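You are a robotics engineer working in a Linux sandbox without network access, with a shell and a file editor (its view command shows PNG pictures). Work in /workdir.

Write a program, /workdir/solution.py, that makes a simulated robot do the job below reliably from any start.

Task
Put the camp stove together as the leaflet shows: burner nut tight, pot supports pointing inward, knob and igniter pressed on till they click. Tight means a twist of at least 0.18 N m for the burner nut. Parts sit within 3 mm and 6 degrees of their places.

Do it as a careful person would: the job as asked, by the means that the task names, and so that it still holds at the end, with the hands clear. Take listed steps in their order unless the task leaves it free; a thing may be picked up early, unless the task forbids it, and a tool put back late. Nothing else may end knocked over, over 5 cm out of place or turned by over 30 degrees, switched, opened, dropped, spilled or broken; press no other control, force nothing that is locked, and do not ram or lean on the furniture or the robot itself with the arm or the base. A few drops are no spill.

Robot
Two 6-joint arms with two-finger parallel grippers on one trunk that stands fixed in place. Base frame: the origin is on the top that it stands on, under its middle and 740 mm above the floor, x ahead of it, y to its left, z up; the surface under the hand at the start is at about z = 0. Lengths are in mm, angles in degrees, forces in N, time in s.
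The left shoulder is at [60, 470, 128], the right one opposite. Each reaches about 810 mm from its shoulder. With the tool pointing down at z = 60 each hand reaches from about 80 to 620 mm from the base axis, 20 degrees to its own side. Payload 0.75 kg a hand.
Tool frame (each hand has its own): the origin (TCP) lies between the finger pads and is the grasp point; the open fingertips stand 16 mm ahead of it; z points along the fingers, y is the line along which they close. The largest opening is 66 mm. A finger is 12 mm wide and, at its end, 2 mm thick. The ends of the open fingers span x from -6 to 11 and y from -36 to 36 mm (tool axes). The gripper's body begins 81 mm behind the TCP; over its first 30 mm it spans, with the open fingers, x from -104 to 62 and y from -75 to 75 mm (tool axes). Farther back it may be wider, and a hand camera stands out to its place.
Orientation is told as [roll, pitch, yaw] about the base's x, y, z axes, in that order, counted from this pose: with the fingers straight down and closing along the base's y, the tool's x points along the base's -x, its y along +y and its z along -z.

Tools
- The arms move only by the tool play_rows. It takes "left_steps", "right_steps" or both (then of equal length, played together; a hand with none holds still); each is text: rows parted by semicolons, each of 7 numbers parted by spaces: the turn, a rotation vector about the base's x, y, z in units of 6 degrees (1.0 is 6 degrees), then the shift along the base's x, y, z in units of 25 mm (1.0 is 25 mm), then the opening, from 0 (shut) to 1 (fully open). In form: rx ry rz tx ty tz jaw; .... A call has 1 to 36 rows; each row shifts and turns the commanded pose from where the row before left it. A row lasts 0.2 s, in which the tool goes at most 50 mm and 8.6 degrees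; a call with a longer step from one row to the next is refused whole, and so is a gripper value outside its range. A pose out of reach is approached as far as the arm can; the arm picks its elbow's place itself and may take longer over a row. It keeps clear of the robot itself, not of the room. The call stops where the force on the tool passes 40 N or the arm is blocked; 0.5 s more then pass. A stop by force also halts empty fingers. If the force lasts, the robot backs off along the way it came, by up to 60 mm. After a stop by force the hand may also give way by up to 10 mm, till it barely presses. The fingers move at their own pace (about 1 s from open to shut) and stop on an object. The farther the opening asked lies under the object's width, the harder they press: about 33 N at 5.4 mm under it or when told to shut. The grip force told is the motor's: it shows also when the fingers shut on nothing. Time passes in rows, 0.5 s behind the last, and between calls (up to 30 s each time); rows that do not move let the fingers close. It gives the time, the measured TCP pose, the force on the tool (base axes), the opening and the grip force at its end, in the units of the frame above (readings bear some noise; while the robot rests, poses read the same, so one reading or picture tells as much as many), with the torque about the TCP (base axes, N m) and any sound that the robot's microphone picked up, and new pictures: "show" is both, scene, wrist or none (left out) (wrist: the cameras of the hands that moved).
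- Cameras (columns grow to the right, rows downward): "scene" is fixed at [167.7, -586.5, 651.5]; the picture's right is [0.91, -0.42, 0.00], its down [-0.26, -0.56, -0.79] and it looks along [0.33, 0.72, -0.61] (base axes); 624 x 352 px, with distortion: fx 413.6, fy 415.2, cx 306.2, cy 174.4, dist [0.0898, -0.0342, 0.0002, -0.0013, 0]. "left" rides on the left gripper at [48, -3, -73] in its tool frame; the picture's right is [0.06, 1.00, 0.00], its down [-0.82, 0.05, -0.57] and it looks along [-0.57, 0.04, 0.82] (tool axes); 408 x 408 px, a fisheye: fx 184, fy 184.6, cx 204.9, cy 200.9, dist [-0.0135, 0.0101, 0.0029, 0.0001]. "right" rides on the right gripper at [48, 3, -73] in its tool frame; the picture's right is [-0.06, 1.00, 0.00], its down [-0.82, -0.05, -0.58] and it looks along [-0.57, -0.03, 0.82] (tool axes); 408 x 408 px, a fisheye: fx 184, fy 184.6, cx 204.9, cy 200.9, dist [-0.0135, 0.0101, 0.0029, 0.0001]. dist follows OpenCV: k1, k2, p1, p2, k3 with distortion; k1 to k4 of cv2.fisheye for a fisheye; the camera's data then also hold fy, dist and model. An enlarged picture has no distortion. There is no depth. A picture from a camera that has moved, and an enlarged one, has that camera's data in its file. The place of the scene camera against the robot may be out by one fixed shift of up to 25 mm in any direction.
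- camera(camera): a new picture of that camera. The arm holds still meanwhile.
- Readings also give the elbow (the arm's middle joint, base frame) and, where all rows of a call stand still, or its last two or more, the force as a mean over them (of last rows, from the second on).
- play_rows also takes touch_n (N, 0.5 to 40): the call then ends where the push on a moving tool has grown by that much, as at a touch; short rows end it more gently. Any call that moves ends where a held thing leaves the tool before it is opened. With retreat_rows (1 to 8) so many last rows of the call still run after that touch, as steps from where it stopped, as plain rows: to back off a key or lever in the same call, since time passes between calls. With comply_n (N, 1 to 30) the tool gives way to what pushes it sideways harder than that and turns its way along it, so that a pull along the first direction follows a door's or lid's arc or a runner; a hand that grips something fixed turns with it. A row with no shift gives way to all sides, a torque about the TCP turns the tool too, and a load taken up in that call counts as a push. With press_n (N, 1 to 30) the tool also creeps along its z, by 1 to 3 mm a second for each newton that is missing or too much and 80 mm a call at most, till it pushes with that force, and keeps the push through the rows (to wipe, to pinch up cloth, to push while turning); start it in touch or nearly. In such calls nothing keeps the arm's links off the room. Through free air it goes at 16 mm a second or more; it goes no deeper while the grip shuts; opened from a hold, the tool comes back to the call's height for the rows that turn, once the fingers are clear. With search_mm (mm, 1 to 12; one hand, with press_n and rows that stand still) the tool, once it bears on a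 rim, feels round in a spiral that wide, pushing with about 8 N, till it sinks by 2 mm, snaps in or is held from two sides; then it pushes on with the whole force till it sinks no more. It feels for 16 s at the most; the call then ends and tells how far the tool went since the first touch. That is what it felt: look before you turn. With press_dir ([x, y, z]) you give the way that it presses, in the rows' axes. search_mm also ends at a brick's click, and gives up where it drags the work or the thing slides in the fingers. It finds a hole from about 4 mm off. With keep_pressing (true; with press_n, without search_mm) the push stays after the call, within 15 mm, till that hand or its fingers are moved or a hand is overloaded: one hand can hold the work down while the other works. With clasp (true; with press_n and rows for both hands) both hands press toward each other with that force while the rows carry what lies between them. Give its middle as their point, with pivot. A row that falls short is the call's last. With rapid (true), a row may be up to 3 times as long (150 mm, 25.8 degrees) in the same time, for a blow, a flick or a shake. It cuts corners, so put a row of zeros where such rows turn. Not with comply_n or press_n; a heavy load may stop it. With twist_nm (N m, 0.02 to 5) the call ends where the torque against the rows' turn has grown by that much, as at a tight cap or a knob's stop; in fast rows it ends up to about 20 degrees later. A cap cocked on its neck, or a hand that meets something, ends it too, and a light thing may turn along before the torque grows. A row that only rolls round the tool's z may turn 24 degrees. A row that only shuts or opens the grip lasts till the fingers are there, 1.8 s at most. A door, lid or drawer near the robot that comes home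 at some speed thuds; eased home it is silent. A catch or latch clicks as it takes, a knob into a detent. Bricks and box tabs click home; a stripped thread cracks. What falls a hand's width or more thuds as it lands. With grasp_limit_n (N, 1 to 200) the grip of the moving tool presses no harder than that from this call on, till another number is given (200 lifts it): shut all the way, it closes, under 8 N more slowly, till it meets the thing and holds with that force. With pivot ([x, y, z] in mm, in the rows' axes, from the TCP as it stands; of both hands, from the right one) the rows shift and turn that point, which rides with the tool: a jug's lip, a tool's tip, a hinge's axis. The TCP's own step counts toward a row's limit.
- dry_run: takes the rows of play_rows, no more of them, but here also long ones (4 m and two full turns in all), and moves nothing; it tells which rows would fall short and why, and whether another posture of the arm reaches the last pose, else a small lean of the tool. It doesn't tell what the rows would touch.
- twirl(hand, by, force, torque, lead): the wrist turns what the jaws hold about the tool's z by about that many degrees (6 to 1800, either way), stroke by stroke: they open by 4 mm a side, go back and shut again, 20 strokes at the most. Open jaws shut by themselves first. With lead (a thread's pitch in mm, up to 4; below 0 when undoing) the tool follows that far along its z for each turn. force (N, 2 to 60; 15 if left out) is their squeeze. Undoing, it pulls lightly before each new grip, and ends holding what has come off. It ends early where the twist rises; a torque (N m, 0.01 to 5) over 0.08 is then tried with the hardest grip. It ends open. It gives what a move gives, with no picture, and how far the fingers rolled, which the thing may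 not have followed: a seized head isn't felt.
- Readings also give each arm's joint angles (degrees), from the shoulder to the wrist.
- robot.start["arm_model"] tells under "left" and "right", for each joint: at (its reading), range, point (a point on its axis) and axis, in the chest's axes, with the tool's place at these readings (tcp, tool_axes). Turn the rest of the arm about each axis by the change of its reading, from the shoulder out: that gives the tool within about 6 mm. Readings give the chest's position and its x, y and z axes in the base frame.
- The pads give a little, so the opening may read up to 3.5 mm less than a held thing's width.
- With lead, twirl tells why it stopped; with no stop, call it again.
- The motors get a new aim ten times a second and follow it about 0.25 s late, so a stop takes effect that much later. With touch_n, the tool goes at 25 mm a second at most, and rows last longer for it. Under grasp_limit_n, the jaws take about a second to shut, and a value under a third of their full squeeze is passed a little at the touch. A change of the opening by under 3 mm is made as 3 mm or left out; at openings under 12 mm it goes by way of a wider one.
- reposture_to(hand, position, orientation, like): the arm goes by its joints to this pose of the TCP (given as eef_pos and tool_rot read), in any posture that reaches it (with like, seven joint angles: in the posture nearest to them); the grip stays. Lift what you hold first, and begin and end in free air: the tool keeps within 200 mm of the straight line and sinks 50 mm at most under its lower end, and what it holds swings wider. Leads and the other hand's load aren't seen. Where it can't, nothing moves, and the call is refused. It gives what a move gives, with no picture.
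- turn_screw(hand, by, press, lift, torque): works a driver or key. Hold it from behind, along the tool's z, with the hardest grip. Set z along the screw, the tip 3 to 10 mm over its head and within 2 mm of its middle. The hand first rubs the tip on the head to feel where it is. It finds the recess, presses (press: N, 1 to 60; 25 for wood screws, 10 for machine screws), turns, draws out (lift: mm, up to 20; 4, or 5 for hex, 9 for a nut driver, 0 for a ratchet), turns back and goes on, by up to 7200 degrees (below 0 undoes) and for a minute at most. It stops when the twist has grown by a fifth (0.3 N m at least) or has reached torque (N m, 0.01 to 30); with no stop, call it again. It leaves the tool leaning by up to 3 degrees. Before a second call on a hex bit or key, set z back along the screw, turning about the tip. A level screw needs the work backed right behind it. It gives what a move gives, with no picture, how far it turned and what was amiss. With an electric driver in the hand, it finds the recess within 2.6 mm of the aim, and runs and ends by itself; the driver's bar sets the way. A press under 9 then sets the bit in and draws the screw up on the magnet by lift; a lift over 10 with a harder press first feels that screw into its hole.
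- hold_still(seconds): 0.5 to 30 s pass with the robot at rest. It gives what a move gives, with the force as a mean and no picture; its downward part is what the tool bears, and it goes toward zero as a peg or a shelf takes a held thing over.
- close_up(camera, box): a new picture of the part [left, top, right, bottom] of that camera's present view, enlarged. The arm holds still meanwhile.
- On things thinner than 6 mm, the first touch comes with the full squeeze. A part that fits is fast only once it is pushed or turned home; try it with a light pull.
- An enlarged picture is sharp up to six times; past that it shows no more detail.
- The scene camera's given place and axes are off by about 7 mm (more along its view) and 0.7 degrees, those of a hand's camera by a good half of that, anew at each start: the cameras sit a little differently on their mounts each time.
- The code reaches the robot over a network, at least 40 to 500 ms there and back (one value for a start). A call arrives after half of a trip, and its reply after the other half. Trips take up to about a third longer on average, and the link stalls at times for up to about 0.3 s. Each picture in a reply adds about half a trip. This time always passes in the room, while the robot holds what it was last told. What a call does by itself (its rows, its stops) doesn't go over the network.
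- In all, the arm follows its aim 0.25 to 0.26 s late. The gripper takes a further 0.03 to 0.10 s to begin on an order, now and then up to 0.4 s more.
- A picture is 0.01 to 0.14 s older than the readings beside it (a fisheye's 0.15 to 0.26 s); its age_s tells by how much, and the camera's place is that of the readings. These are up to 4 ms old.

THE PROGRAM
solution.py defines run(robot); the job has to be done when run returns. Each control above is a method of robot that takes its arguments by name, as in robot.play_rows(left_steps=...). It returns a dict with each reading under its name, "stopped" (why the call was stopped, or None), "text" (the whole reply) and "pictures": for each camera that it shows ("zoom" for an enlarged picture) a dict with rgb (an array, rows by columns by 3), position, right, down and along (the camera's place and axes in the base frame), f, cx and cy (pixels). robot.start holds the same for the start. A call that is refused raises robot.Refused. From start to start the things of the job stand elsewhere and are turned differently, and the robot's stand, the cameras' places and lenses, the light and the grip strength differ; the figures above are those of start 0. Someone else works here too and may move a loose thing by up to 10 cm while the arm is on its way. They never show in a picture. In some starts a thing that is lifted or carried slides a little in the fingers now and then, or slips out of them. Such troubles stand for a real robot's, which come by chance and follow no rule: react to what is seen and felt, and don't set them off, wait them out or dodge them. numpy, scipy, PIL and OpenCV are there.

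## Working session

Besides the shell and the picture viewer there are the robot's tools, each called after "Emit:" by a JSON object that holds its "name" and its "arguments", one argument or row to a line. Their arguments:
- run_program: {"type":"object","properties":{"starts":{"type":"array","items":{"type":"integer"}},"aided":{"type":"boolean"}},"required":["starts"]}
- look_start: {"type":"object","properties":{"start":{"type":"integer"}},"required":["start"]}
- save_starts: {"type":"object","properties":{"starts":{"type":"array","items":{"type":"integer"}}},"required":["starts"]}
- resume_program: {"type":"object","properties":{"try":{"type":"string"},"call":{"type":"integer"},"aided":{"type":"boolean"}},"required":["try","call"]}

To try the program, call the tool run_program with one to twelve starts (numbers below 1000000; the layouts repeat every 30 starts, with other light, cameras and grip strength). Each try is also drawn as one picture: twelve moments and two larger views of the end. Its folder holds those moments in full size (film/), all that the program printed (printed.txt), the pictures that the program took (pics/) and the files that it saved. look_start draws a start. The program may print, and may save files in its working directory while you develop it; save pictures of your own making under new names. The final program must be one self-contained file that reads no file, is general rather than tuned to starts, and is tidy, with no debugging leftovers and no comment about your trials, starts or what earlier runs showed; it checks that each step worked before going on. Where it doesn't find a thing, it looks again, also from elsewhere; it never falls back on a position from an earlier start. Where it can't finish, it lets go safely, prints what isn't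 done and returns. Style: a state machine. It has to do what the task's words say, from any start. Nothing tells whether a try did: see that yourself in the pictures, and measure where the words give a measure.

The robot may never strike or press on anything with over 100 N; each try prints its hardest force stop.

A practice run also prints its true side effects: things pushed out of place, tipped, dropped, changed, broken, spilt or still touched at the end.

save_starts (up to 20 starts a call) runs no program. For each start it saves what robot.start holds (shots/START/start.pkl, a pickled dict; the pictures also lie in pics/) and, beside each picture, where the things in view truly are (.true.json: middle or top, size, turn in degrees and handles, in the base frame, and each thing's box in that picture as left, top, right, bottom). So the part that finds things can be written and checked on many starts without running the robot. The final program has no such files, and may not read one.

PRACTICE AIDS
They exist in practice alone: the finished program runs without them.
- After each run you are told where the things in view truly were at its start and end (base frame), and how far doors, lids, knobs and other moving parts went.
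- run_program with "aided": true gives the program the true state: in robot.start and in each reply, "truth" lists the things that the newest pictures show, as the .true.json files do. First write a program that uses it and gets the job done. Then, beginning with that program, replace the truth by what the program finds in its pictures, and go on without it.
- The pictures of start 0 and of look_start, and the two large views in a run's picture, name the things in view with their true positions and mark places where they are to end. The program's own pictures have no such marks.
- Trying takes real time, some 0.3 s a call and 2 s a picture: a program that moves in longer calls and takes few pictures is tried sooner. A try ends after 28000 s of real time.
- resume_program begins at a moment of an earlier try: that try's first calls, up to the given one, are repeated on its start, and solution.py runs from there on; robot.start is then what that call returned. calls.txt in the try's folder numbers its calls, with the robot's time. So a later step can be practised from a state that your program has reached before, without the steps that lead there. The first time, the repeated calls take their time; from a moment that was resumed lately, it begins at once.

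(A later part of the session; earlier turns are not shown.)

Emit:
{"name": "run_program", "arguments": {
  "starts": [120,121,122,123,124,125,126,127,128,132,133,134],
  "aided": true
}}

```text
start 120: the program ran to its end; ended at 1213 s after 659 calls; force stops 0; side effects: none; picture: runs/034_start120/film.png
truly, at the start (base frame, mm): camp stove base middle [452.0, 102.0, 43.0], turned -121.0 degrees; brass air collar middle [229.0, 30.0, 9.0], turned 9.0 degrees; wind guard middle [295.0, 286.0, 7.0], turned -124.0 degrees; copper burner head middle [503.0, -64.0, 12.0], turned -4.0 degrees; flame disc middle [203.0, 301.0, 5.0], turned -80.0 degrees; pot support middle [359.0, -166.0, 43.0], turned 93.0 degrees; pot support middle [363.0, -234.0, 43.0], turned -87.0 degrees; pot support middle [424.0, -162.0, 43.0], turned 93.0 degrees; pot support middle [428.0, -230.0, 43.0], turned -87.0 degrees; burner nut middle [534.0, 325.0, 6.0], turned 3.0 degrees; red gas knob middle [480.0, 349.0, 10.0], turned 175.0 degrees; push igniter middle [302.0, -147.0, 10.0], turned 57.0 degrees; slotted wooden block middle [426.0, -196.0, 10.0], turned -87.0 degrees; leaflet middle [715.0, 51.0, 133.0], turned -90.0 degrees
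truly, at the end (base frame, mm): camp stove base middle [275.0, -5.0, 43.0], turned -172.0 degrees; brass air collar middle [279.0, -28.0, 31.0], turned -4.0 degrees; wind guard middle [278.0, -28.0, 46.0], turned -156.0 degrees; copper burner head middle [278.0, -28.0, 54.0], turned 16.0 degrees; flame disc middle [279.0, -28.0, 70.0], turned -114.0 degrees; pot support middle [308.0, 11.0, 61.0], turned 53.0 degrees; pot support middle [249.0, -67.0, 61.0], turned -127.0 degrees; pot support middle [239.0, 2.0, 61.0], turned 143.0 degrees; pot support middle [317.0, -58.0, 61.0], turned -37.0 degrees; burner nut middle [278.0, -28.0, 81.0], turned -65.0 degrees; red gas knob middle [236.0, 71.0, 31.0], turned 121.0 degrees; push igniter middle [294.0, 79.0, 24.0], turned -17.0 degrees; slotted wooden block middle [423.0, -197.0, 10.0], turned -87.0 degrees
[76] grip: the air collar is not seen where it was
[659] The stove is put together.
cpu 135 s, 659 calls

start 121: the program ran to its end; ended at 1147 s after 628 calls; force stops 0; side effects: none; picture: runs/034_start121/film.png
truly, at the start (base frame, mm): camp stove base middle [371.0, -90.0, 43.0], turned 98.0 degrees; brass air collar middle [421.0, 230.0, 9.0], turned -23.0 degrees; wind guard middle [367.0, 101.0, 7.0], turned -114.0 degrees; copper burner head middle [578.0, -150.0, 12.0], turned -117.0 degrees; flame disc middle [468.0, 142.0, 5.0], turned 157.0 degrees; pot support middle [368.0, -285.0, 43.0], turned 86.0 degrees; pot support middle [364.0, -353.0, 43.0], turned -94.0 degrees; pot support middle [433.0, -289.0, 43.0], turned 86.0 degrees; pot support middle [429.0, -357.0, 43.0], turned -94.0 degrees; burner nut middle [487.0, 81.0, 6.0], turned -171.0 degrees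; red gas knob middle [568.0, 158.0, 10.0], turned -53.0 degrees; push igniter middle [274.0, -286.0, 10.0], turned -55.0 degrees; slotted wooden block middle [431.0, -323.0, 10.0], turned -94.0 degrees; leaflet middle [717.0, -138.0, 133.0], turned -91.0 degrees
truly, at the end (base frame, mm): camp stove base middle [192.0, -55.0, 43.0], turned 90.0 degrees; brass air collar middle [168.0, -55.0, 31.0], turned -65.0 degrees; wind guard middle [168.0, -55.0, 46.0], turned -145.0 degrees; copper burner head middle [168.0, -54.0, 54.0], turned -76.0 degrees; flame disc middle [169.0, -55.0, 70.0], turned 115.0 degrees; pot support middle [203.0, -21.0, 61.0], turned 45.0 degrees; pot support middle [134.0, -90.0, 61.0], turned -135.0 degrees; pot support middle [134.0, -20.0, 61.0], turned 135.0 degrees; pot support middle [203.0, -89.0, 61.0], turned -45.0 degrees; burner nut middle [169.0, -55.0, 81.0], turned 134.0 degrees; red gas knob middle [273.0, -27.0, 31.0], turned -173.0 degrees; push igniter middle [273.0, -85.0, 24.0], turned -31.0 degrees; slotted wooden block middle [430.0, -323.0, 10.0], turned -93.0 degrees
[628] The stove is put together.
cpu 86 s, 628 calls

start 122: the program ran to its end; ended at 1035 s after 583 calls; force stops 0; side effects: none; picture: runs/034_start122/film.png
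truly, at the start (base frame, mm): camp stove base middle [187.0, 17.0, 43.0], turned 15.0 degrees; brass air collar middle [365.0, 101.0, 9.0], turned -91.0 degrees; wind guard middle [369.0, -20.0, 7.0], turned 4.0 degrees; copper burner head middle [286.0, 281.0, 12.0], turned -141.0 degrees; flame disc middle [108.0, 177.0, 5.0], turned -1.0 degrees; pot support middle [227.0, -205.0, 43.0], turned 92.0 degrees; pot support middle [230.0, -273.0, 43.0], turned -88.0 degrees; pot support middle [292.0, -203.0, 43.0], turned 92.0 degrees; pot support middle [295.0, -271.0, 43.0], turned -88.0 degrees; burner nut middle [381.0, 161.0, 6.0], turned 7.0 degrees; red gas knob middle [432.0, 102.0, 10.0], turned -153.0 degrees; push igniter middle [525.0, -208.0, 10.0], turned -114.0 degrees; slotted wooden block middle [294.0, -237.0, 10.0], turned -88.0 degrees; leaflet middle [596.0, 72.0, 133.0], turned -85.0 degrees
truly, at the end (base frame, mm): camp stove base middle [186.0, 13.0, 43.0], turned 15.0 degrees; brass air collar middle [180.0, 36.0, 31.0], turned -113.0 degrees; wind guard middle [180.0, 36.0, 46.0], turned 26.0 degrees; copper burner head middle [180.0, 36.0, 54.0], turned 178.0 degrees; flame disc middle [180.0, 36.0, 70.0], turned 2.0 degrees; pot support middle [204.0, 78.0, 61.0], turned 60.0 degrees; pot support middle [156.0, -7.0, 61.0], turned -120.0 degrees; pot support middle [137.0, 60.0, 61.0], turned 150.0 degrees; pot support middle [223.0, 11.0, 61.0], turned -30.0 degrees; burner nut middle [180.0, 35.0, 81.0], turned -25.0 degrees; red gas knob middle [234.0, -57.0, 31.0], turned -170.0 degrees; push igniter middle [178.0, -73.0, 24.0], turned -123.0 degrees; slotted wooden block middle [294.0, -237.0, 10.0], turned -88.0 degrees
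[583] The stove is put together.
cpu 80 s, 583 calls

start 123: the program ran to its end; ended at 1048 s after 648 calls; force stops 0; side effects: none; picture: runs/034_start123/film.png
truly, at the start (base frame, mm): camp stove base middle [209.0, 90.0, 43.0], turned 94.0 degrees; brass air collar middle [280.0, 333.0, 9.0], turned -36.0 degrees; wind guard middle [405.0, 417.0, 7.0], turned 68.0 degrees; copper burner head middle [403.0, 141.0, 12.0], turned -111.0 degrees; flame disc middle [251.0, 433.0, 5.0], turned 56.0 degrees; pot support middle [232.0, -125.0, 43.0], turned 93.0 degrees; pot support middle [235.0, -193.0, 43.0], turned -87.0 degrees; pot support middle [297.0, -122.0, 43.0], turned 93.0 degrees; pot support middle [300.0, -190.0, 43.0], turned -87.0 degrees; burner nut middle [288.0, 222.0, 6.0], turned 60.0 degrees; red gas knob middle [374.0, 229.0, 10.0], turned -91.0 degrees; push igniter middle [61.0, -229.0, 10.0], turned 74.0 degrees; slotted wooden block middle [298.0, -156.0, 10.0], turned -87.0 degrees; leaflet middle [571.0, 70.0, 133.0], turned -93.0 degrees
truly, at the end (base frame, mm): camp stove base middle [194.0, 30.0, 43.0], turned 117.0 degrees; brass air collar middle [174.0, 20.0, 31.0], turned -76.0 degrees; wind guard middle [174.0, 20.0, 46.0], turned 4.0 degrees; copper burner head middle [174.0, 20.0, 54.0], turned -147.0 degrees; flame disc middle [174.0, 20.0, 70.0], turned -3.0 degrees; pot support middle [189.0, 67.0, 61.0], turned 73.0 degrees; pot support middle [159.0, -27.0, 61.0], turned -108.0 degrees; pot support middle [127.0, 34.0, 61.0], turned 162.0 degrees; pot support middle [221.0, 5.0, 61.0], turned -18.0 degrees; burner nut middle [174.0, 20.0, 81.0], turned 31.0 degrees; red gas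 knob middle [254.0, 92.0, 31.0], turned -75.0 degrees; push igniter middle [280.0, 41.0, 24.0], turned -21.0 degrees; slotted wooden block middle [296.0, -158.0, 10.0], turned -87.0 degrees; spare gas cartridge middle [600.0, -420.0, 51.0], turned -69.0 degrees
[648] The stove is put together.
cpu 97 s, 648 calls

start 124: the program ran to its end; ended at 1056 s after 650 calls; force stops 0; side effects: none; picture: runs/034_start124/film.png
truly, at the start (base frame, mm): camp stove base middle [209.0, 119.0, 43.0], turned 28.0 degrees; brass air collar middle [329.0, 310.0, 9.0], turned 175.0 degrees; wind guard middle [450.0, 282.0, 7.0], turned -58.0 degrees; copper burner head middle [383.0, 76.0, 12.0], turned -50.0 degrees; flame disc middle [303.0, 385.0, 5.0], turned 165.0 degrees; pot support middle [359.0, -140.0, 43.0], turned 76.0 degrees; pot support middle [344.0, -207.0, 43.0], turned -104.0 degrees; pot support middle [423.0, -156.0, 43.0], turned 76.0 degrees; pot support middle [407.0, -222.0, 43.0], turned -104.0 degrees; burner nut middle [616.0, 340.0, 6.0], turned 18.0 degrees; red gas knob middle [445.0, 358.0, 10.0], turned -44.0 degrees; push igniter middle [324.0, -56.0, 10.0], turned -8.0 degrees; slotted wooden block middle [415.0, -189.0, 10.0], turned -104.0 degrees; leaflet middle [706.0, 52.0, 133.0], turned -97.0 degrees
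truly, at the end (base frame, mm): camp stove base middle [190.0, 34.0, 43.0], turned 41.0 degrees; brass air collar middle [174.0, 52.0, 31.0], turned 145.0 degrees; wind guard middle [175.0, 51.0, 46.0], turned -88.0 degrees; flame disc middle [174.0, 52.0, 70.0], turned 141.0 degrees; pot support middle [178.0, 101.0, 61.0], turned 86.0 degrees; pot support middle [171.0, 3.0, 61.0], turned -94.0 degrees; pot support middle [224.0, 49.0, 61.0], turned -4.0 degrees; pot support middle [125.0, 55.0, 61.0], turned 176.0 degrees; burner nut middle [174.0, 52.0, 81.0], turned 44.0 degrees; red gas knob middle [264.0, -8.0, 31.0], turned -67.0 degrees; push igniter middle [220.0, -46.0, 24.0], turned -80.0 degrees; slotted wooden block middle [413.0, -190.0, 10.0], turned -103.0 degrees
[650] The stove is put together.
cpu 92 s, 650 calls

start 125: the program ran to its end; ended at 1152 s after 619 calls; force stops 0; side effects: none; picture: runs/034_start125/film.png
truly, at the start (base frame, mm): camp stove base middle [407.0, -100.0, 43.0], turned -90.0 degrees; brass air collar middle [364.0, -234.0, 9.0], turned 141.0 degrees; wind guard middle [418.0, 197.0, 7.0], turned -142.0 degrees; copper burner head middle [389.0, 105.0, 12.0], turned 18.0 degrees; flame disc middle [251.0, 12.0, 5.0], turned 44.0 degrees; pot support middle [400.0, -319.0, 43.0], turned 93.0 degrees; pot support middle [404.0, -387.0, 43.0], turned -87.0 degrees; pot support middle [465.0, -316.0, 43.0], turned 93.0 degrees; pot support middle [469.0, -384.0, 43.0], turned -87.0 degrees; burner nut middle [441.0, 28.0, 6.0], turned -142.0 degrees; red gas knob middle [552.0, -2.0, 10.0], turned 76.0 degrees; push igniter middle [434.0, -230.0, 10.0], turned 102.0 degrees; slotted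 wooden block middle [467.0, -350.0, 10.0], turned -87.0 degrees; leaflet middle [699.0, -135.0, 133.0], turned -88.0 degrees
truly, at the end (base frame, mm): camp stove base middle [223.0, -108.0, 43.0], turned -91.0 degrees; brass air collar middle [245.0, -108.0, 31.0], turned 131.0 degrees; wind guard middle [245.0, -109.0, 46.0], turned -174.0 degrees; copper burner head middle [245.0, -108.0, 54.0], turned 0.0 degrees; flame disc middle [246.0, -108.0, 70.0], turned 42.0 degrees; pot support middle [281.0, -75.0, 61.0], turned 43.0 degrees; pot support middle [211.0, -143.0, 61.0], turned -136.0 degrees; pot support middle [212.0, -73.0, 61.0], turned 134.0 degrees; pot support middle [280.0, -144.0, 61.0], turned -46.0 degrees; burner nut middle [246.0, -108.0, 81.0], turned -160.0 degrees; red gas knob middle [141.0, -134.0, 31.0], turned 78.0 degrees; push igniter middle [142.0, -76.0, 24.0], turned -150.0 degrees; slotted wooden block middle [465.0, -350.0, 10.0], turned -87.0 degrees
[619] The stove is put together.
cpu 90 s, 619 calls

start 126: the program ran to its end; ended at 1055 s after 587 calls; force stops 0; side effects: none; picture: runs/034_start126/film.png
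truly, at the start (base frame, mm): camp stove base middle [320.0, -22.0, 43.0], turned -89.0 degrees; brass air collar middle [83.0, 107.0, 9.0], turned 147.0 degrees; wind guard middle [325.0, 135.0, 7.0], turned 6.0 degrees; copper burner head middle [182.0, 195.0, 12.0], turned 1.0 degrees; flame disc middle [134.0, 10.0, 5.0], turned -2.0 degrees; pot support middle [266.0, -215.0, 43.0], turned 96.0 degrees; pot support middle [273.0, -282.0, 43.0], turned -84.0 degrees; pot support middle [330.0, -207.0, 43.0], turned 96.0 degrees; pot support middle [338.0, -275.0, 43.0], turned -84.0 degrees; burner nut middle [340.0, 273.0, 6.0], turned 68.0 degrees; red gas knob middle [410.0, 239.0, 10.0], turned -68.0 degrees; push igniter middle [359.0, -132.0, 10.0], turned -167.0 degrees; slotted wooden block middle [334.0, -241.0, 10.0], turned -84.0 degrees; leaflet middle [583.0, 125.0, 133.0], turned -85.0 degrees
truly, at the end (base frame, mm): camp stove base middle [319.0, -23.0, 43.0], turned -90.0 degrees; brass air collar middle [341.0, -23.0, 31.0], turned 116.0 degrees; wind guard middle [341.0, -22.0, 46.0], turned -3.0 degrees; copper burner head middle [342.0, -22.0, 54.0], turned 3.0 degrees; flame disc middle [341.0, -22.0, 70.0], turned -12.0 degrees; pot support middle [376.0, 12.0, 61.0], turned 45.0 degrees; pot support middle [307.0, -57.0, 61.0], turned -135.0 degrees; pot support middle [307.0, 12.0, 61.0], turned 135.0 degrees; pot support middle [376.0, -57.0, 61.0], turned -45.0 degrees; burner nut middle [342.0, -22.0, 81.0], turned 18.0 degrees; red gas knob middle [238.0, -51.0, 31.0], turned -40.0 degrees; push igniter middle [237.0, 7.0, 24.0], turned -176.0 degrees; slotted wooden block middle [331.0, -243.0, 10.0], turned -84.0 degrees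; spare gas cartridge middle [650.0, -520.0, 51.0], turned -69.0 degrees
[587] The stove is put together.
cpu 92 s, 587 calls

start 127: the program ran to its end; ended at 906 s after 563 calls; force stops 0; side effects: none; picture: runs/034_start127/film.png
truly, at the start (base frame, mm): camp stove base middle [306.0, -94.0, 43.0], turned -94.0 degrees; brass air collar middle [309.0, 49.0, 9.0], turned 26.0 degrees; wind guard middle [333.0, 138.0, 7.0], turned 26.0 degrees; copper burner head middle [135.0, -133.0, 12.0], turned 136.0 degrees; flame disc middle [230.0, 88.0, 5.0], turned 89.0 degrees; pot support middle [242.0, -294.0, 43.0], turned 69.0 degrees; pot support middle [218.0, -358.0, 43.0], turned -111.0 degrees; pot support middle [303.0, -317.0, 43.0], turned 69.0 degrees; pot support middle [279.0, -381.0, 43.0], turned -111.0 degrees; burner nut middle [469.0, -146.0, 6.0], turned -164.0 degrees; red gas knob middle [383.0, 57.0, 10.0], turned 9.0 degrees; push igniter middle [478.0, -58.0, 10.0], turned -37.0 degrees; slotted wooden block middle [291.0, -349.0, 10.0], turned -111.0 degrees
truly, at the end (base frame, mm): camp stove base middle [306.0, -94.0, 43.0], turned -94.0 degrees; brass air collar middle [329.0, -96.0, 31.0], turned 10.0 degrees; wind guard middle [329.0, -96.0, 46.0], turned 37.0 degrees; copper burner head middle [329.0, -96.0, 54.0], turned 146.0 degrees; flame disc middle [329.0, -96.0, 70.0], turned 151.0 degrees; pot support middle [366.0, -64.0, 61.0], turned 40.0 degrees; pot support middle [292.0, -128.0, 61.0], turned -139.0 degrees; pot support middle [297.0, -59.0, 61.0], turned 131.0 degrees; pot support middle [361.0, -134.0, 61.0], turned -49.0 degrees; burner nut middle [329.0, -96.0, 81.0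], turned -164.0 degrees; red gas knob middle [223.0, -116.0, 31.0], turned -16.0 degrees; push igniter middle [228.0, -58.0, 24.0], turned 101.0 degrees; slotted wooden block middle [291.0, -351.0, 10.0], turned -110.0 degrees
[563] The stove is put together.
cpu 88 s, 563 calls

start 128: the program ran to its end; ended at 988 s after 585 calls; force stops 0; side effects: none; picture: runs/034_start128/film.png
truly, at the start (base frame, mm): camp stove base middle [379.0, -108.0, 43.0], turned -177.0 degrees; brass air collar middle [435.0, 83.0, 9.0], turned -53.0 degrees; wind guard middle [271.0, 268.0, 7.0], turned -15.0 degrees; copper burner head middle [213.0, -200.0, 12.0], turned -122.0 degrees; flame disc middle [106.0, 117.0, 5.0], turned -140.0 degrees; pot support middle [195.0, -354.0, 43.0], turned 116.0 degrees; pot support middle [225.0, -415.0, 43.0], turned -64.0 degrees; pot support middle [254.0, -325.0, 43.0], turned 116.0 degrees; pot support middle [284.0, -386.0, 43.0], turned -64.0 degrees; burner nut middle [469.0, 208.0, 6.0], turned -103.0 degrees; red gas knob middle [528.0, 113.0, 10.0], turned -73.0 degrees; push igniter middle [178.0, -72.0, 10.0], turned -100.0 degrees; slotted wooden block middle [269.0, -355.0, 10.0], turned -64.0 degrees; leaflet middle [656.0, -177.0, 133.0], turned -94.0 degrees
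truly, at the end (base frame, mm): camp stove base middle [284.0, -6.0, 43.0], turned 164.0 degrees; brass air collar middle [277.0, -28.0, 31.0], turned -77.0 degrees; wind guard middle [278.0, -28.0, 46.0], turned -44.0 degrees; copper burner head middle [278.0, -28.0, 54.0], turned -121.0 degrees; flame disc middle [278.0, -28.0, 70.0], turned -131.0 degrees; pot support middle [254.0, 15.0, 61.0], turned 119.0 degrees; pot support middle [320.0, -5.0, 61.0], turned 29.0 degrees; pot support middle [301.0, -72.0, 61.0], turned -61.0 degrees; pot support middle [234.0, -52.0, 61.0], turned -152.0 degrees; burner nut middle [278.0, -28.0, 81.0], turned -143.0 degrees; red gas knob middle [280.0, 79.0, 31.0], turned -119.0 degrees; push igniter middle [336.0, 63.0, 24.0], turned 1.0 degrees; slotted wooden block middle [263.0, -358.0, 10.0], turned -64.0 degrees
[585] The stove is put together.
cpu 84 s, 585 calls

start 132: the program ran to its end; ended at 1171 s after 610 calls; force stops 0; side effects: none; picture: runs/034_start132/film.png
truly, at the start (base frame, mm): camp stove base middle [432.0, -54.0, 43.0], turned 179.0 degrees; brass air collar middle [569.0, -20.0, 9.0], turned -2.0 degrees; wind guard middle [323.0, 218.0, 7.0], turned 83.0 degrees; copper burner head middle [566.0, 58.0, 12.0], turned -170.0 degrees; flame disc middle [484.0, 141.0, 5.0], turned -154.0 degrees; pot support middle [328.0, -250.0, 43.0], turned 99.0 degrees; pot support middle [339.0, -317.0, 43.0], turned -81.0 degrees; pot support middle [392.0, -240.0, 43.0], turned 99.0 degrees; pot support middle [403.0, -307.0, 43.0], turned -81.0 degrees; burner nut middle [484.0, 294.0, 6.0], turned 122.0 degrees; red gas knob middle [313.0, -38.0, 10.0], turned 101.0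 degrees; push igniter middle [564.0, -191.0, 10.0], turned 67.0 degrees; slotted wooden block middle [398.0, -273.0, 10.0], turned -81.0 degrees; leaflet middle [724.0, 65.0, 133.0], turned -93.0 degrees
truly, at the end (base frame, mm): camp stove base middle [430.0, -55.0, 43.0], turned 178.0 degrees; wind guard middle [429.0, -78.0, 46.0], turned -173.0 degrees; copper burner head middle [429.0, -78.0, 54.0], turned 177.0 degrees; flame disc middle [429.0, -78.0, 70.0], turned 179.0 degrees; pot support middle [465.0, -44.0, 61.0], turned 43.0 degrees; pot support middle [394.0, -111.0, 61.0], turned -137.0 degrees; pot support middle [396.0, -42.0, 61.0], turned 133.0 degrees; pot support middle [463.0, -114.0, 61.0], turned -47.0 degrees; burner nut middle [429.0, -78.0, 81.0], turned 113.0 degrees; red gas knob middle [405.0, 27.0, 31.0], turned 80.0 degrees; push igniter middle [462.0, 25.0, 24.0], turned 71.0 degrees; slotted wooden block middle [395.0, -274.0, 10.0], turned -80.0 degrees
[189] grip: the flame disc is not seen where it was
[610] The stove is put together.
cpu 89 s, 610 calls

start 133: the program ran to its end; ended at 1258 s after 683 calls; force stops 0; side effects: none; picture: runs/034_start133/film.png
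truly, at the start (base frame, mm): camp stove base middle [451.0, 7.0, 43.0], turned -162.0 degrees; brass air collar middle [296.0, -91.0, 9.0], turned -132.0 degrees; wind guard middle [284.0, 110.0, 7.0], turned -17.0 degrees; copper burner head middle [186.0, 136.0, 12.0], turned -172.0 degrees; flame disc middle [484.0, 225.0, 5.0], turned 49.0 degrees; pot support middle [286.0, -265.0, 43.0], turned 94.0 degrees; pot support middle [291.0, -333.0, 43.0], turned -86.0 degrees; pot support middle [351.0, -261.0, 43.0], turned 94.0 degrees; pot support middle [356.0, -328.0, 43.0], turned -86.0 degrees; burner nut middle [567.0, 175.0, 6.0], turned 92.0 degrees; red gas knob middle [268.0, 266.0, 10.0], turned -131.0 degrees; push igniter middle [500.0, -210.0, 10.0], turned -65.0 degrees; slotted wooden block middle [353.0, -294.0, 10.0], turned -86.0 degrees; leaflet middle [711.0, 9.0, 133.0], turned -91.0 degrees
truly, at the end (base frame, mm): camp stove base middle [194.0, -85.0, 43.0], turned 143.0 degrees; brass air collar middle [180.0, -103.0, 31.0], turned 177.0 degrees; wind guard middle [180.0, -103.0, 46.0], turned -37.0 degrees; copper burner head middle [180.0, -103.0, 54.0], turned 171.0 degrees; flame disc middle [180.0, -103.0, 70.0], turned -7.0 degrees; pot support middle [173.0, -54.0, 61.0], turned 98.0 degrees; pot support middle [187.0, -152.0, 61.0], turned -82.0 degrees; pot support middle [229.0, -96.0, 61.0], turned 8.0 degrees; pot support middle [132.0, -110.0, 61.0], turned -172.0 degrees; burner nut middle [180.0, -103.0, 81.0], turned 9.0 degrees; red gas knob middle [220.0, -3.0, 31.0], turned 144.0 degrees; push igniter middle [266.0, -38.0, 24.0], turned 27.0 degrees; slotted wooden block middle [351.0, -296.0, 10.0], turned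 -87.0 degrees
[611] grip: the gas knob is not seen where it was
[683] The stove is put together.
cpu 87 s, 683 calls

start 134: the program ran to its end; ended at 1214 s after 750 calls; force stops 0; side effects: none; picture: runs/034_start134/film.png
truly, at the start (base frame, mm): camp stove base middle [210.0, 95.0, 43.0], turned -73.0 degrees; brass air collar middle [533.0, 144.0, 9.0], turned -86.0 degrees; wind guard middle [493.0, 405.0, 7.0], turned -117.0 degrees; copper burner head middle [387.0, 252.0, 12.0], turned -47.0 degrees; flame disc middle [459.0, 154.0, 5.0], turned 80.0 degrees; pot support middle [329.0, -152.0, 43.0], turned 63.0 degrees; pot support middle [299.0, -213.0, 43.0], turned -117.0 degrees; pot support middle [387.0, -181.0, 43.0], turned 63.0 degrees; pot support middle [357.0, -242.0, 43.0], turned -117.0 degrees; burner nut middle [597.0, -1.0, 6.0], turned 116.0 degrees; red gas knob middle [547.0, 265.0, 10.0], turned -115.0 degrees; push igniter middle [370.0, -44.0, 10.0], turned 111.0 degrees; slotted wooden block middle [372.0, -212.0, 10.0], turned -117.0 degrees; leaflet middle [733.0, 24.0, 133.0], turned -89.0 degrees
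truly, at the end (base frame, mm): camp stove base middle [166.0, 48.0, 43.0], turned -78.0 degrees; brass air collar middle [189.0, 53.0, 31.0], turned -132.0 degrees; wind guard middle [189.0, 53.0, 46.0], turned 170.0 degrees; copper burner head middle [189.0, 53.0, 54.0], turned -107.0 degrees; flame disc middle [189.0, 53.0, 70.0], turned 28.0 degrees; pot support middle [215.0, 94.0, 61.0], turned 57.0 degrees; pot support middle [162.0, 11.0, 61.0], turned -123.0 degrees; pot support middle [148.0, 79.0, 61.0], turned 147.0 degrees; pot support middle [230.0, 27.0, 61.0], turned -33.0 degrees; burner nut middle [189.0, 53.0, 81.0], turned 69.0 degrees; red gas knob middle [93.0, 3.0, 31.0], turned -124.0 degrees; push igniter middle [81.0, 60.0, 24.0], turned 88.0 degrees; slotted wooden block middle [372.0, -212.0, 10.0], turned -117.0 degrees
[435] rewind: the burner nut does not get tight
[750] The stove is put together.
cpu 117 s, 750 calls
```

```bash
cd /workdir; grep -E "PLAN|!!!" runs/034_start134/say.txt | cut -c1-150; cut -c1-150 runs/034_start134/say.txt | awk -F'[][ ]' '$2>=255 && $2<=500' | grep -vE "see stove|settle|jaw|REWIND"
```

```text
[73 118s] PLAN LIFT air collar seat left t10 [541. 138.  22.] q[58. -0. 69. -4.] c0.0 -> left t10 [237.  99.  44.] q[111.  -1.  49.  -0.] c0.1
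[106 168s] PLAN LIFT wind guard seat left t0 [506. 399.  19.] q[93. -1. 63.  2.] c0.0 -> left t0 [238.  97.  59.] q[100.  -1.  65.  -0.] c0.0
[135 213s] PLAN LIFT burner head seat left t0 [398. 248.  29.] q[105.  -1.  59.  -3.] c0.0 -> left t0 [238.  97.  72.] q[99. -1. 67. -0.] c0.0
[167 260s] PLAN LIFT flame disc seat left t0 [468. 147.  18.] q[70. -1. 73.  2.] c0.9 -> left t0 [238.  97.  83.] q[98. -1. 69. -0.] c0.0
[200 309s] PLAN DRAG stove base table left t0 [239.  98.  93.] q[ 97.  -1.  71. -20.] c0.3 -> left t0 [193.  48.  93.] q[ 89.  -1.  74. -28.] c0.0
[217 342s] PLAN LIFT burner nut seat right t40 [598. -11.  20.] q[45.  1. 37. -0.] c0.4 -> right t40 [191.  48.  95.] q[101. -28.  24.  40.] c0.4
[243 384s] PLAN RUN_DOWN burner nut seat right t0 [193.  52. 101.] q[  53.    1.   86. -147.] c0.0 -> -
[435 670s] !!! rewind: the burner nut does not get tight
[439 676s] PLAN RUN_DOWN burner nut seat left t0 [193.  51.  95.] q[  90.   -1.   74. -153.] c0.0 -> -
[470 728s] PLAN LIFT pot support seat right t0 [ 296. -219.   48.] q[117.   1.  55. -17.] c0.0 -> right t0 [161.   5.  66.] q[78.  1. 72. 20.] c0.0
[523 804s] PLAN LIFT pot support seat right t0 [ 354. -252.   48.] q[112.   1.  57. -27.] c0.0 -> right t0 [240.  20.  66.] q[ 65.   1.  77. -78.] c0.
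[564 865s] PLAN LIFT pot support seat right t0 [ 391. -179.   48.] q[ 93.   1.  63. 158.] c0.3 -> right t0 [145.  82.  66.] q[ 48.   1.  85. 114.] c1.
[595 916s] PLAN LIFT pot support seat right t-15 [ 333. -151.   48.] q[112.   7.  41. 160.] c0.5 -> right t-15 [223.  96.  66.] q[  58.   -4.   65. -1
[625 985s] PLAN LIFT igniter table right t90 [382. -44.  21.] q[64.  1. 73. 32.] c0.0 -> right t90 [354.   7.  21.] q[52.  1. 79. -3.] c0.0
[642 1026s] PLAN LIFT igniter seat left t-45 [356.  11.  20.] q[ 81. -54.  63. 106.] c0.8 -> left t-45 [79. 69. 36.] q[134.  87.  31.  60.] c1.2
[669 1078s] PLAN CLICK igniter seat right t0 [86. 64. 41.] q[62.  1. 76. 25.] c0.1 -> -
[688 1111s] PLAN LIFT gas knob seat left t0 [557. 259.  20.] q[62. -1. 77. -2.] c0.0 -> left t0 [100.   1.  41.] q[ 86.  -1.  69. -56.] c0.3
[714 1156s] PLAN CLICK gas knob seat left t0 [99.  2. 42.] q[ 86.  -1.  69. -56.] c0.3 -> -
[750 1214s] !!! The stove is put together.
[255 404s]       truth burner nut [189.0, 53.0, 87.0] -161.0 0
[255 411s]    roll 150 at 149.3 [-2.3 -0.8 83.8] F [ 0.1 -3.   6.5] tw 0.051 w 24.8
[260 417s]     see burner nut 0.79 74 at [192.7  51.1  80.6] off [ 0.2 -0.3  0.   0.4 -0.3 -1.8]
[264 422s] RUN_DOWN
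[265 425s]    press 5 [-2.   3.3 84.6] F [-1.3 -5.2  7.2] tw -0.010 w 24.5
[266 425s]       truth burner nut [189.0, 53.0, 86.0] -105.0 0
[266 429s]    roll 150 at 149.1 [-4.3 -0.5 82.9] F [ 2.6  9.3 13.3] tw 0.009 w 24.1
[271 435s]     see burner nut 0.84 79 at [192.6  51.   79.8] off [ 0.1 -0.   0.   0.3 -0.2 -0.8]
[276 442s] RUN_DOWN
[277 444s]    press 5 [-2.1  4.2 84.1] F [-1.5 -5.   8.5] tw -0.050 w 24.1
[278 444s]       truth burner nut [189.0, 53.0, 85.0] -39.0 0
[278 452s]    roll 150 at 149.1 [-4.4 -0.3 82.2] F [ 0.6  5.  10.4] tw 0.049 w 23.8
[283 457s]     see burner nut 0.74 70 at [192.5  51.1  78.4] off [ 0.2 -0.3 -0.   0.3 -0.2 -1.4]
[286 462s] RUN_DOWN
[287 464s]    press 5 [-1.3  2.9 82.2] F [-1.3 -6.4  6.5] tw -0.019 w 24.8
[288 464s]       truth burner nut [189.0, 53.0, 84.0] 24.0 0
[288 472s]    roll 150 at 149.4 [-2.6 -0.1 80.5] F [1.1 4.6 7.7] tw 0.050 w 24.8
[293 477s]     see burner nut 0.80 75 at [192.4  51.1  77.3] off [ 0.2 -0.2 -0.   0.3 -0.3 -1. ]
[295 480s] RUN_DOWN
[296 483s]    press 5 [-1.3  3.  80.5] F [-1.6 -5.5  6.4] tw -0.030 w 24.8
[297 483s]       truth burner nut [189.0, 53.0, 83.0] 84.0 0
[297 487s]    roll 150 at 149.1 [-3.  -0.  78.9] F [ 2.   9.4 12.2] tw 0.057 w 24.8
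[302 493s]     see burner nut 0.82 76 at [192.6  51.   76.7] off [ 0.2 -0.2 -0.   0.3 -0.2 -0.6]
[305 497s] RUN_DOWN
[306 500s]    press 5 [-1.9  3.3 80.8] F [1.8 3.5 8.9] tw 0.030 w 24.1
[307 500s]       truth burner nut [189.0, 53.0, 82.0] 144.0 0
[307 507s]    roll 150 at 149.3 [-3.6 -0.2 79.8] F [1.  6.1 9.9] tw 0.039 w 23.8
[312 512s]     see burner nut 0.84 63 at [192.4  51.1  75.3] off [-0.  -0.  -0.   0.3 -0.2 -1.4]
[316 518s] RUN_DOWN
[317 520s]    press 5 [-1.9  3.9 80.1] F [0.5 2.2 8.9] tw -0.059 w 24.5
[318 520s]       truth burner nut [189.0, 53.0, 81.0] -148.0 0
[318 529s]    roll 150 at 149.2 [-3.9 -0.1 77.8] F [ 0.7  6.7 10.1] tw 0.069 w 23.8
[323 535s]     see burner nut 0.76 57 at [192.8  51.2  74.4] off [-0.1  0.2 -0.   0.2 -0.2 -0.9]
[326 540s] RUN_DOWN
[327 542s]    press 5 [-1.9  3.3 79.2] F [-2.1 -6.8  9.6] tw -0.050 w 24.8
[328 542s]       truth burner nut [189.0, 53.0, 81.0] 129.0 0
[328 546s]    <play_rows> stopped in row 11 (right hand): the torque grew by the amount asked; the commanded pose is now the measured one stopped in r
[328 546s]    roll 150 at -53.8 [ 4.5  1.9 77.1] F [1.4 8.  5.7] tw -0.100 w 23.8
[333 550s]     see burner nut 0.86 65 at [192.5  50.9  74.3] off [ 0.1 -0.3 -0.   0.3 -0.2 -0.7]
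[336 555s] TIGHTEN
[337 557s]    press 11 [ 0.6 -0.6 79. ] F [ 2.1  8.7 16.7] tw 0.071 w 24.8
[338 557s]       truth burner nut [189.0, 53.0, 81.0] 125.0 0
[338 558s]    roll -146 at -146.8 [ 0.5 -0.8 78.7] F [ 1.7  7.9 15.8] tw 0.141 w 24.8
[339 558s]       truth burner nut [189.0, 53.0, 81.0] 121.0 0
[339 559s]    roll -141 at -142.0 [ 0.5 -1.  78.1] F [ 1.4  8.  16. ] tw 0.181 w 24.8
[340 560s]    roll -136 at -136.9 [ 0.8 -1.7 76.4] F [ 1.8  6.  12.2] tw 0.101 w 25.2
[341 562s]    roll -131 at -131.8 [ 1.1 -2.1 75.9] F [ 2.8  9.5 13.1] tw 0.120 w 24.8
[342 563s]    roll -126 at -126.0 [ 0.8 -3.4 75.5] F [ 1.   6.6 11.6] tw -0.020 w 24.5
[343 564s]    roll -121 at -121.5 [ 0.4 -4.6 75.2] F [ 0.8  5.3 10.6] tw 0.080 w 24.1
[344 565s]    roll -116 at -117.1 [ 0.4 -5.4 74.8] F [0.5 5.1 9.2] tw 0.190 w 23.8
[349 569s]     see burner nut 0.82 58 at [192.4  51.   74.1] off [-0.6 -0.1 -0.   0.4 -0.4 -0.9]
[351 572s] TIGHTEN
[352 574s]    press 13 [ 0.6 -0.3 78.6] F [ 2.3  7.3 18.6] tw 0.120 w 24.1
[353 576s]    roll -146 at -147.3 [ 0.6 -0.5 78.1] F [ 0.8  0.  15.6] tw 0.200 w 24.1
[354 577s]    roll -142 at -143.8 [ 0.8 -0.5 78. ] F [-0.6 -2.6 14.4] tw 0.230 w 24.1
[355 578s]    roll -140 at -141.5 [ 0.9 -0.9 75.7] F [-0.7 -3.  12.9] tw 0.200 w 24.1
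[356 579s]    roll -137 at -138.4 [ 1.  -1.2 74.7] F [ 2.5  5.5 14.7] tw 0.270 w 24.5
[361 583s]     see burner nut 0.79 59 at [192.7  51.1  74.5] off [ 0.4 -0.3 -0.   0.2 -0.  -0.5]
[364 587s] TIGHTEN
[365 589s]    press 15 [-0.   0.6 77.3] F [ 1.9  6.9 20.8] tw -0.080 w 24.1
[366 590s]    roll -145 at -145.7 [ 0.4  0.2 75.8] F [ 0.9  5.  17.7] tw 0.180 w 24.1
[367 592s]    roll -140 at -141.3 [ 0.4 -0.1 74.6] F [ 1.4  5.  18.8] tw 0.221 w 24.1
[368 593s]    roll -138 at -139.6 [ 0.4 -0.2 74.6] F [ 1.9  5.7 17.7] tw 0.310 w 24.1
[373 596s]     see burner nut 0.81 61 at [192.3  50.7  74.1] off [-0.3 -0.2 -0.   0.4 -0.4 -0.9]
[375 599s] TIGHTEN
[376 602s]    press 17 [ 0.9 -1.  74.5] F [ 1.5  7.2 20.4] tw -0.011 w 24.5
[377 603s]    roll -145 at -145.6 [ 1.2 -1.8 74.4] F [ 1.8  5.8 21. ] tw 0.109 w 24.1
[378 604s]    roll -140 at -141.2 [ 1.  -2.1 74.5] F [ 0.9  4.9 20.5] tw 0.190 w 23.8
[379 605s]    roll -136 at -137.1 [ 1.  -2.3 74.5] F [-0.9 -3.9 15.6] tw 0.224 w 23.8
[380 606s]    roll -133 at -135.0 [ 1.3 -2.5 74.5] F [ 2.4  7.7 19.8] tw 0.220 w 23.8
[381 607s]    roll -131 at -132.4 [ 1.2 -2.6 74.5] F [-1.6 -4.5 15.5] tw 0.214 w 23.8
[382 609s]    roll -128 at -129.6 [ 1.1 -2.7 74.5] F [-1.8 -3.3 16.1] tw 0.194 w 23.8
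[383 610s]    roll -124 at -126.2 [ 0.9 -2.9 74.4] F [ 0.3  4.4 17.6] tw 0.270 w 24.1
[384 611s]    roll -122 at -123.9 [ 0.9 -3.2 74.4] F [ 0.5  2.6 15.3] tw 0.261 w 24.1
[385 612s]    roll -120 at -122.4 [ 0.8 -3.1 74.4] F [-0.8 -2.  16.5] tw 0.312 w 24.1
[390 616s]     see burner nut 0.81 49 at [192.6  50.6  73.9] off [-0.1 -0.5  0.   0.4 -0.3 -1.1]
[395 622s] TIGHTEN
[396 625s]    press 17 [ 1.4 -1.8 74.4] F [ 3.1  9.8 20.8] tw 0.111 w 24.8
[397 626s]    roll -145 at -146.3 [ 1.4 -2.1 74.3] F [ 1.9  7.6 18.7] tw 0.261 w 24.8
[398 627s]    roll -143 at -144.1 [ 1.2 -2.4 74.5] F [ 0.6  1.1 16. ] tw 0.201 w 24.8
[399 628s]    roll -140 at -140.6 [ 1.4 -3.  74.6] F [ 1.6  8.3 18.2] tw 0.241 w 25.2
[400 629s]    roll -138 at -138.8 [ 1.5 -3.3 74.7] F [ 2.1  4.8 17.3] tw 0.191 w 25.2
[401 630s]    roll -134 at -134.8 [ 1.7 -3.7 74.5] F [ 1.   4.6 17.8] tw 0.161 w 25.2
[402 632s]    roll -129 at -128.8 [ 1.4 -5.6 74.6] F [-1.4 -0.7 15.4] tw 0.031 w 24.1
[403 633s]    roll -124 at -124.2 [ 1.  -6.4 74.7] F [-1.  -0.3 16.1] tw 0.112 w 23.8
[404 634s]    roll -119 at -119.9 [ 0.7 -7.2 74.6] F [ 0.2  2.2 16.8] tw 0.215 w 23.8
[405 635s]    roll -116 at -117.1 [ 0.5 -7.6 74.6] F [ 0.5  6.9 17.1] tw 0.242 w 23.8
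[410 639s]     see burner nut 0.83 50 at [192.4  50.8  74. ] off [-0.3 -0.3 -0.   0.4 -0.3 -1. ]
[413 644s] TIGHTEN
[414 646s]    press 17 [ 0.6  0.3 77.1] F [ 0.1  0.6 14.9] tw 0.081 w 24.1
[415 647s]    roll -145 at -146.9 [ 0.9 -0.4 75. ] F [ 1.   3.8 15.9] tw 0.200 w 24.5
[416 648s]    roll -142 at -143.5 [ 0.7 -0.4 74.3] F [ 0.1  0.7 14.4] tw 0.200 w 24.5
[417 648s]       truth burner nut [189.0, 53.0, 81.0] 79.0 0
[417 649s]    roll -138 at -140.0 [ 0.7 -0.5 74.3] F [ 0.1  0.5 11.6] tw 0.241 w 24.5
[418 650s]    roll -136 at -138.3 [ 0.7 -0.5 74.3] F [ 2.1  7.7 13.2] tw 0.230 w 24.5
[419 652s]    roll -134 at -136.1 [ 0.7 -0.6 74.3] F [ 1.2  4.5 12.2] tw 0.210 w 24.5
[420 653s]    roll -131 at -133.0 [ 0.9 -1.1 74.4] F [ 0.  -1.  12.7] tw 0.251 w 24.8
[421 654s]    roll -129 at -131.0 [ 0.9 -1.3 74.4] F [ 0.2 -1.7 13.8] tw 0.260 w 24.8
[422 655s]    roll -127 at -128.9 [ 0.9 -1.3 74.3] F [ 2.6 10.3 17.1] tw 0.291 w 24.8
[427 658s]     see burner nut 0.81 55 at [192.8  50.9  74. ] off [ 0.1 -0.1 -0.   0.3 -0.1 -1. ]
[431 664s] TIGHTEN
[432 666s]    press 17 [ 0.5 -0.4 74.3] F [ 1.7  6.1 18.1] tw -0.050 w 24.5
[433 668s]    roll -145 at -145.2 [ 0.9 -1.3 74.2] F [ 0.7  4.3 19.2] tw 0.051 w 24.1
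[434 669s]    roll -140 at -140.7 [ 1.  -1.9 74.5] F [ 2.2  4.5 18.8] tw 0.120 w 23.8
[435 670s]    roll -135 at -136.7 [ 1.  -2.2 74.5] F [ 1.3  4.2 19.7] tw 0.281 w 23.8
[435 670s] !!! rewind: the burner nut does not get tight
[435 670s] RECOVER
[439 676s] PLAN RUN_DOWN burner nut seat left t0 [193.  51.  95.] q[  90.   -1.   74. -153.] c0.0 -> -
[439 676s] GRIP
[444 693s]     see burner nut 0.70 59 at [192.5  51.4  76.4] off [ 0.2  1.6  0.   0.4 -0.4  1.8]
[447 696s]     see burner nut 0.59 55 at [192.6  50.8  76.3] off [ 0.5  0.5 -0.   1.1 -0.5  0.2]
[449 700s] RUN_DOWN
[450 702s]    press 5 [ 3.9 -1.1 79.3] F [ 0.5  1.9 11.4] tw 0.020 w 24.8
[451 703s]    <play_rows> stopped in row 3 (left hand): the torque grew by the amount asked; the commanded pose is now the measured one stopped in row
[451 703s]    roll 150 at -138.6 [ 3.3 -1.6 77.5] F [ 0.4  2.  -1.4] tw -0.160 w 24.1
[456 706s]     see burner nut 0.61 46 at [192.7  50.9  75.9] off [ 0.4  0.5  0.   0.6 -0.3 -1.1]
[459 711s] TIGHTEN
[460 713s]    press 11 [ 0.2  0.4 81. ] F [ 0.7 -3.6 14.3] tw 0.030 w 24.8
[461 714s]    roll -145 at -144.8 [-0.3  0.6 79.4] F [ 0.1 -1.3 12. ] tw -0.051 w 24.1
[462 715s]    roll -140 at -140.6 [-0.7  1.  78.5] F [ 2.2 -6.4 13.1] tw 0.050 w 24.1
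[463 716s]    roll -135 at -137.1 [-1.2  1.3 78.2] F [ 1.5 -6.  11.9] tw 0.280 w 24.1
[467 722s] CHECK
[470 728s]     see burner nut 0.82 51 at [192.6  51.5  73.8] off [ 0.4 -0.7 -0.   0.2  0.2 -1.9]
[470 728s] PLAN LIFT pot support seat right t0 [ 296. -219.   48.] q[117.   1.  55. -17.] c0.0 -> right t0 [161.   5.  66.] q[78.  1. 72. 20.] c0.0
[470 728s] GRIP
[473 736s]     see pot support 0.88 106 at [ 294.7 -224.5    5.8] off [-0.2 -0.3 -0.4  1.8  1.  -0.2]
[475 739s]     see pot support 0.83 101 at [ 294.6 -224.8    6.1] off [-0.2 -0.3  0.   0.2  0.1  0.1]
[480 748s] LIFT
[483 753s]     see pot support 0.69 86 at [ 293.3 -224.4  119.5] off [-0.3  0.1  0.3  0.  -0.6 -0.4]
[483 753s] APPROACH
[486 758s]     see pot support 0.82 102 at [161.7   2.  119.6] off [ 0.2  0.  -0.3  0.1  0.2  0.1]
[487 761s] ALIGN
[489 761s]     see pot support 0.80 100 at [158.4   1.   47.6] off [-0.1  0.   0.1 -0.  -0.1 -0. ]
[489 761s] TAP
[491 764s]    touch [ 0.2  0.3  0.  -0.7  1.3 16.4] F [ 0.1 -0.3 10.8] tw -0.019 w 3.7
[492 766s] TAP
[495 770s]    touch [-0.2  0.4  0.4 -0.  -0.4 15.5] F [-0.5 -1.9  7.4] tw 0.030 w 3.7
[496 771s] TAP
```

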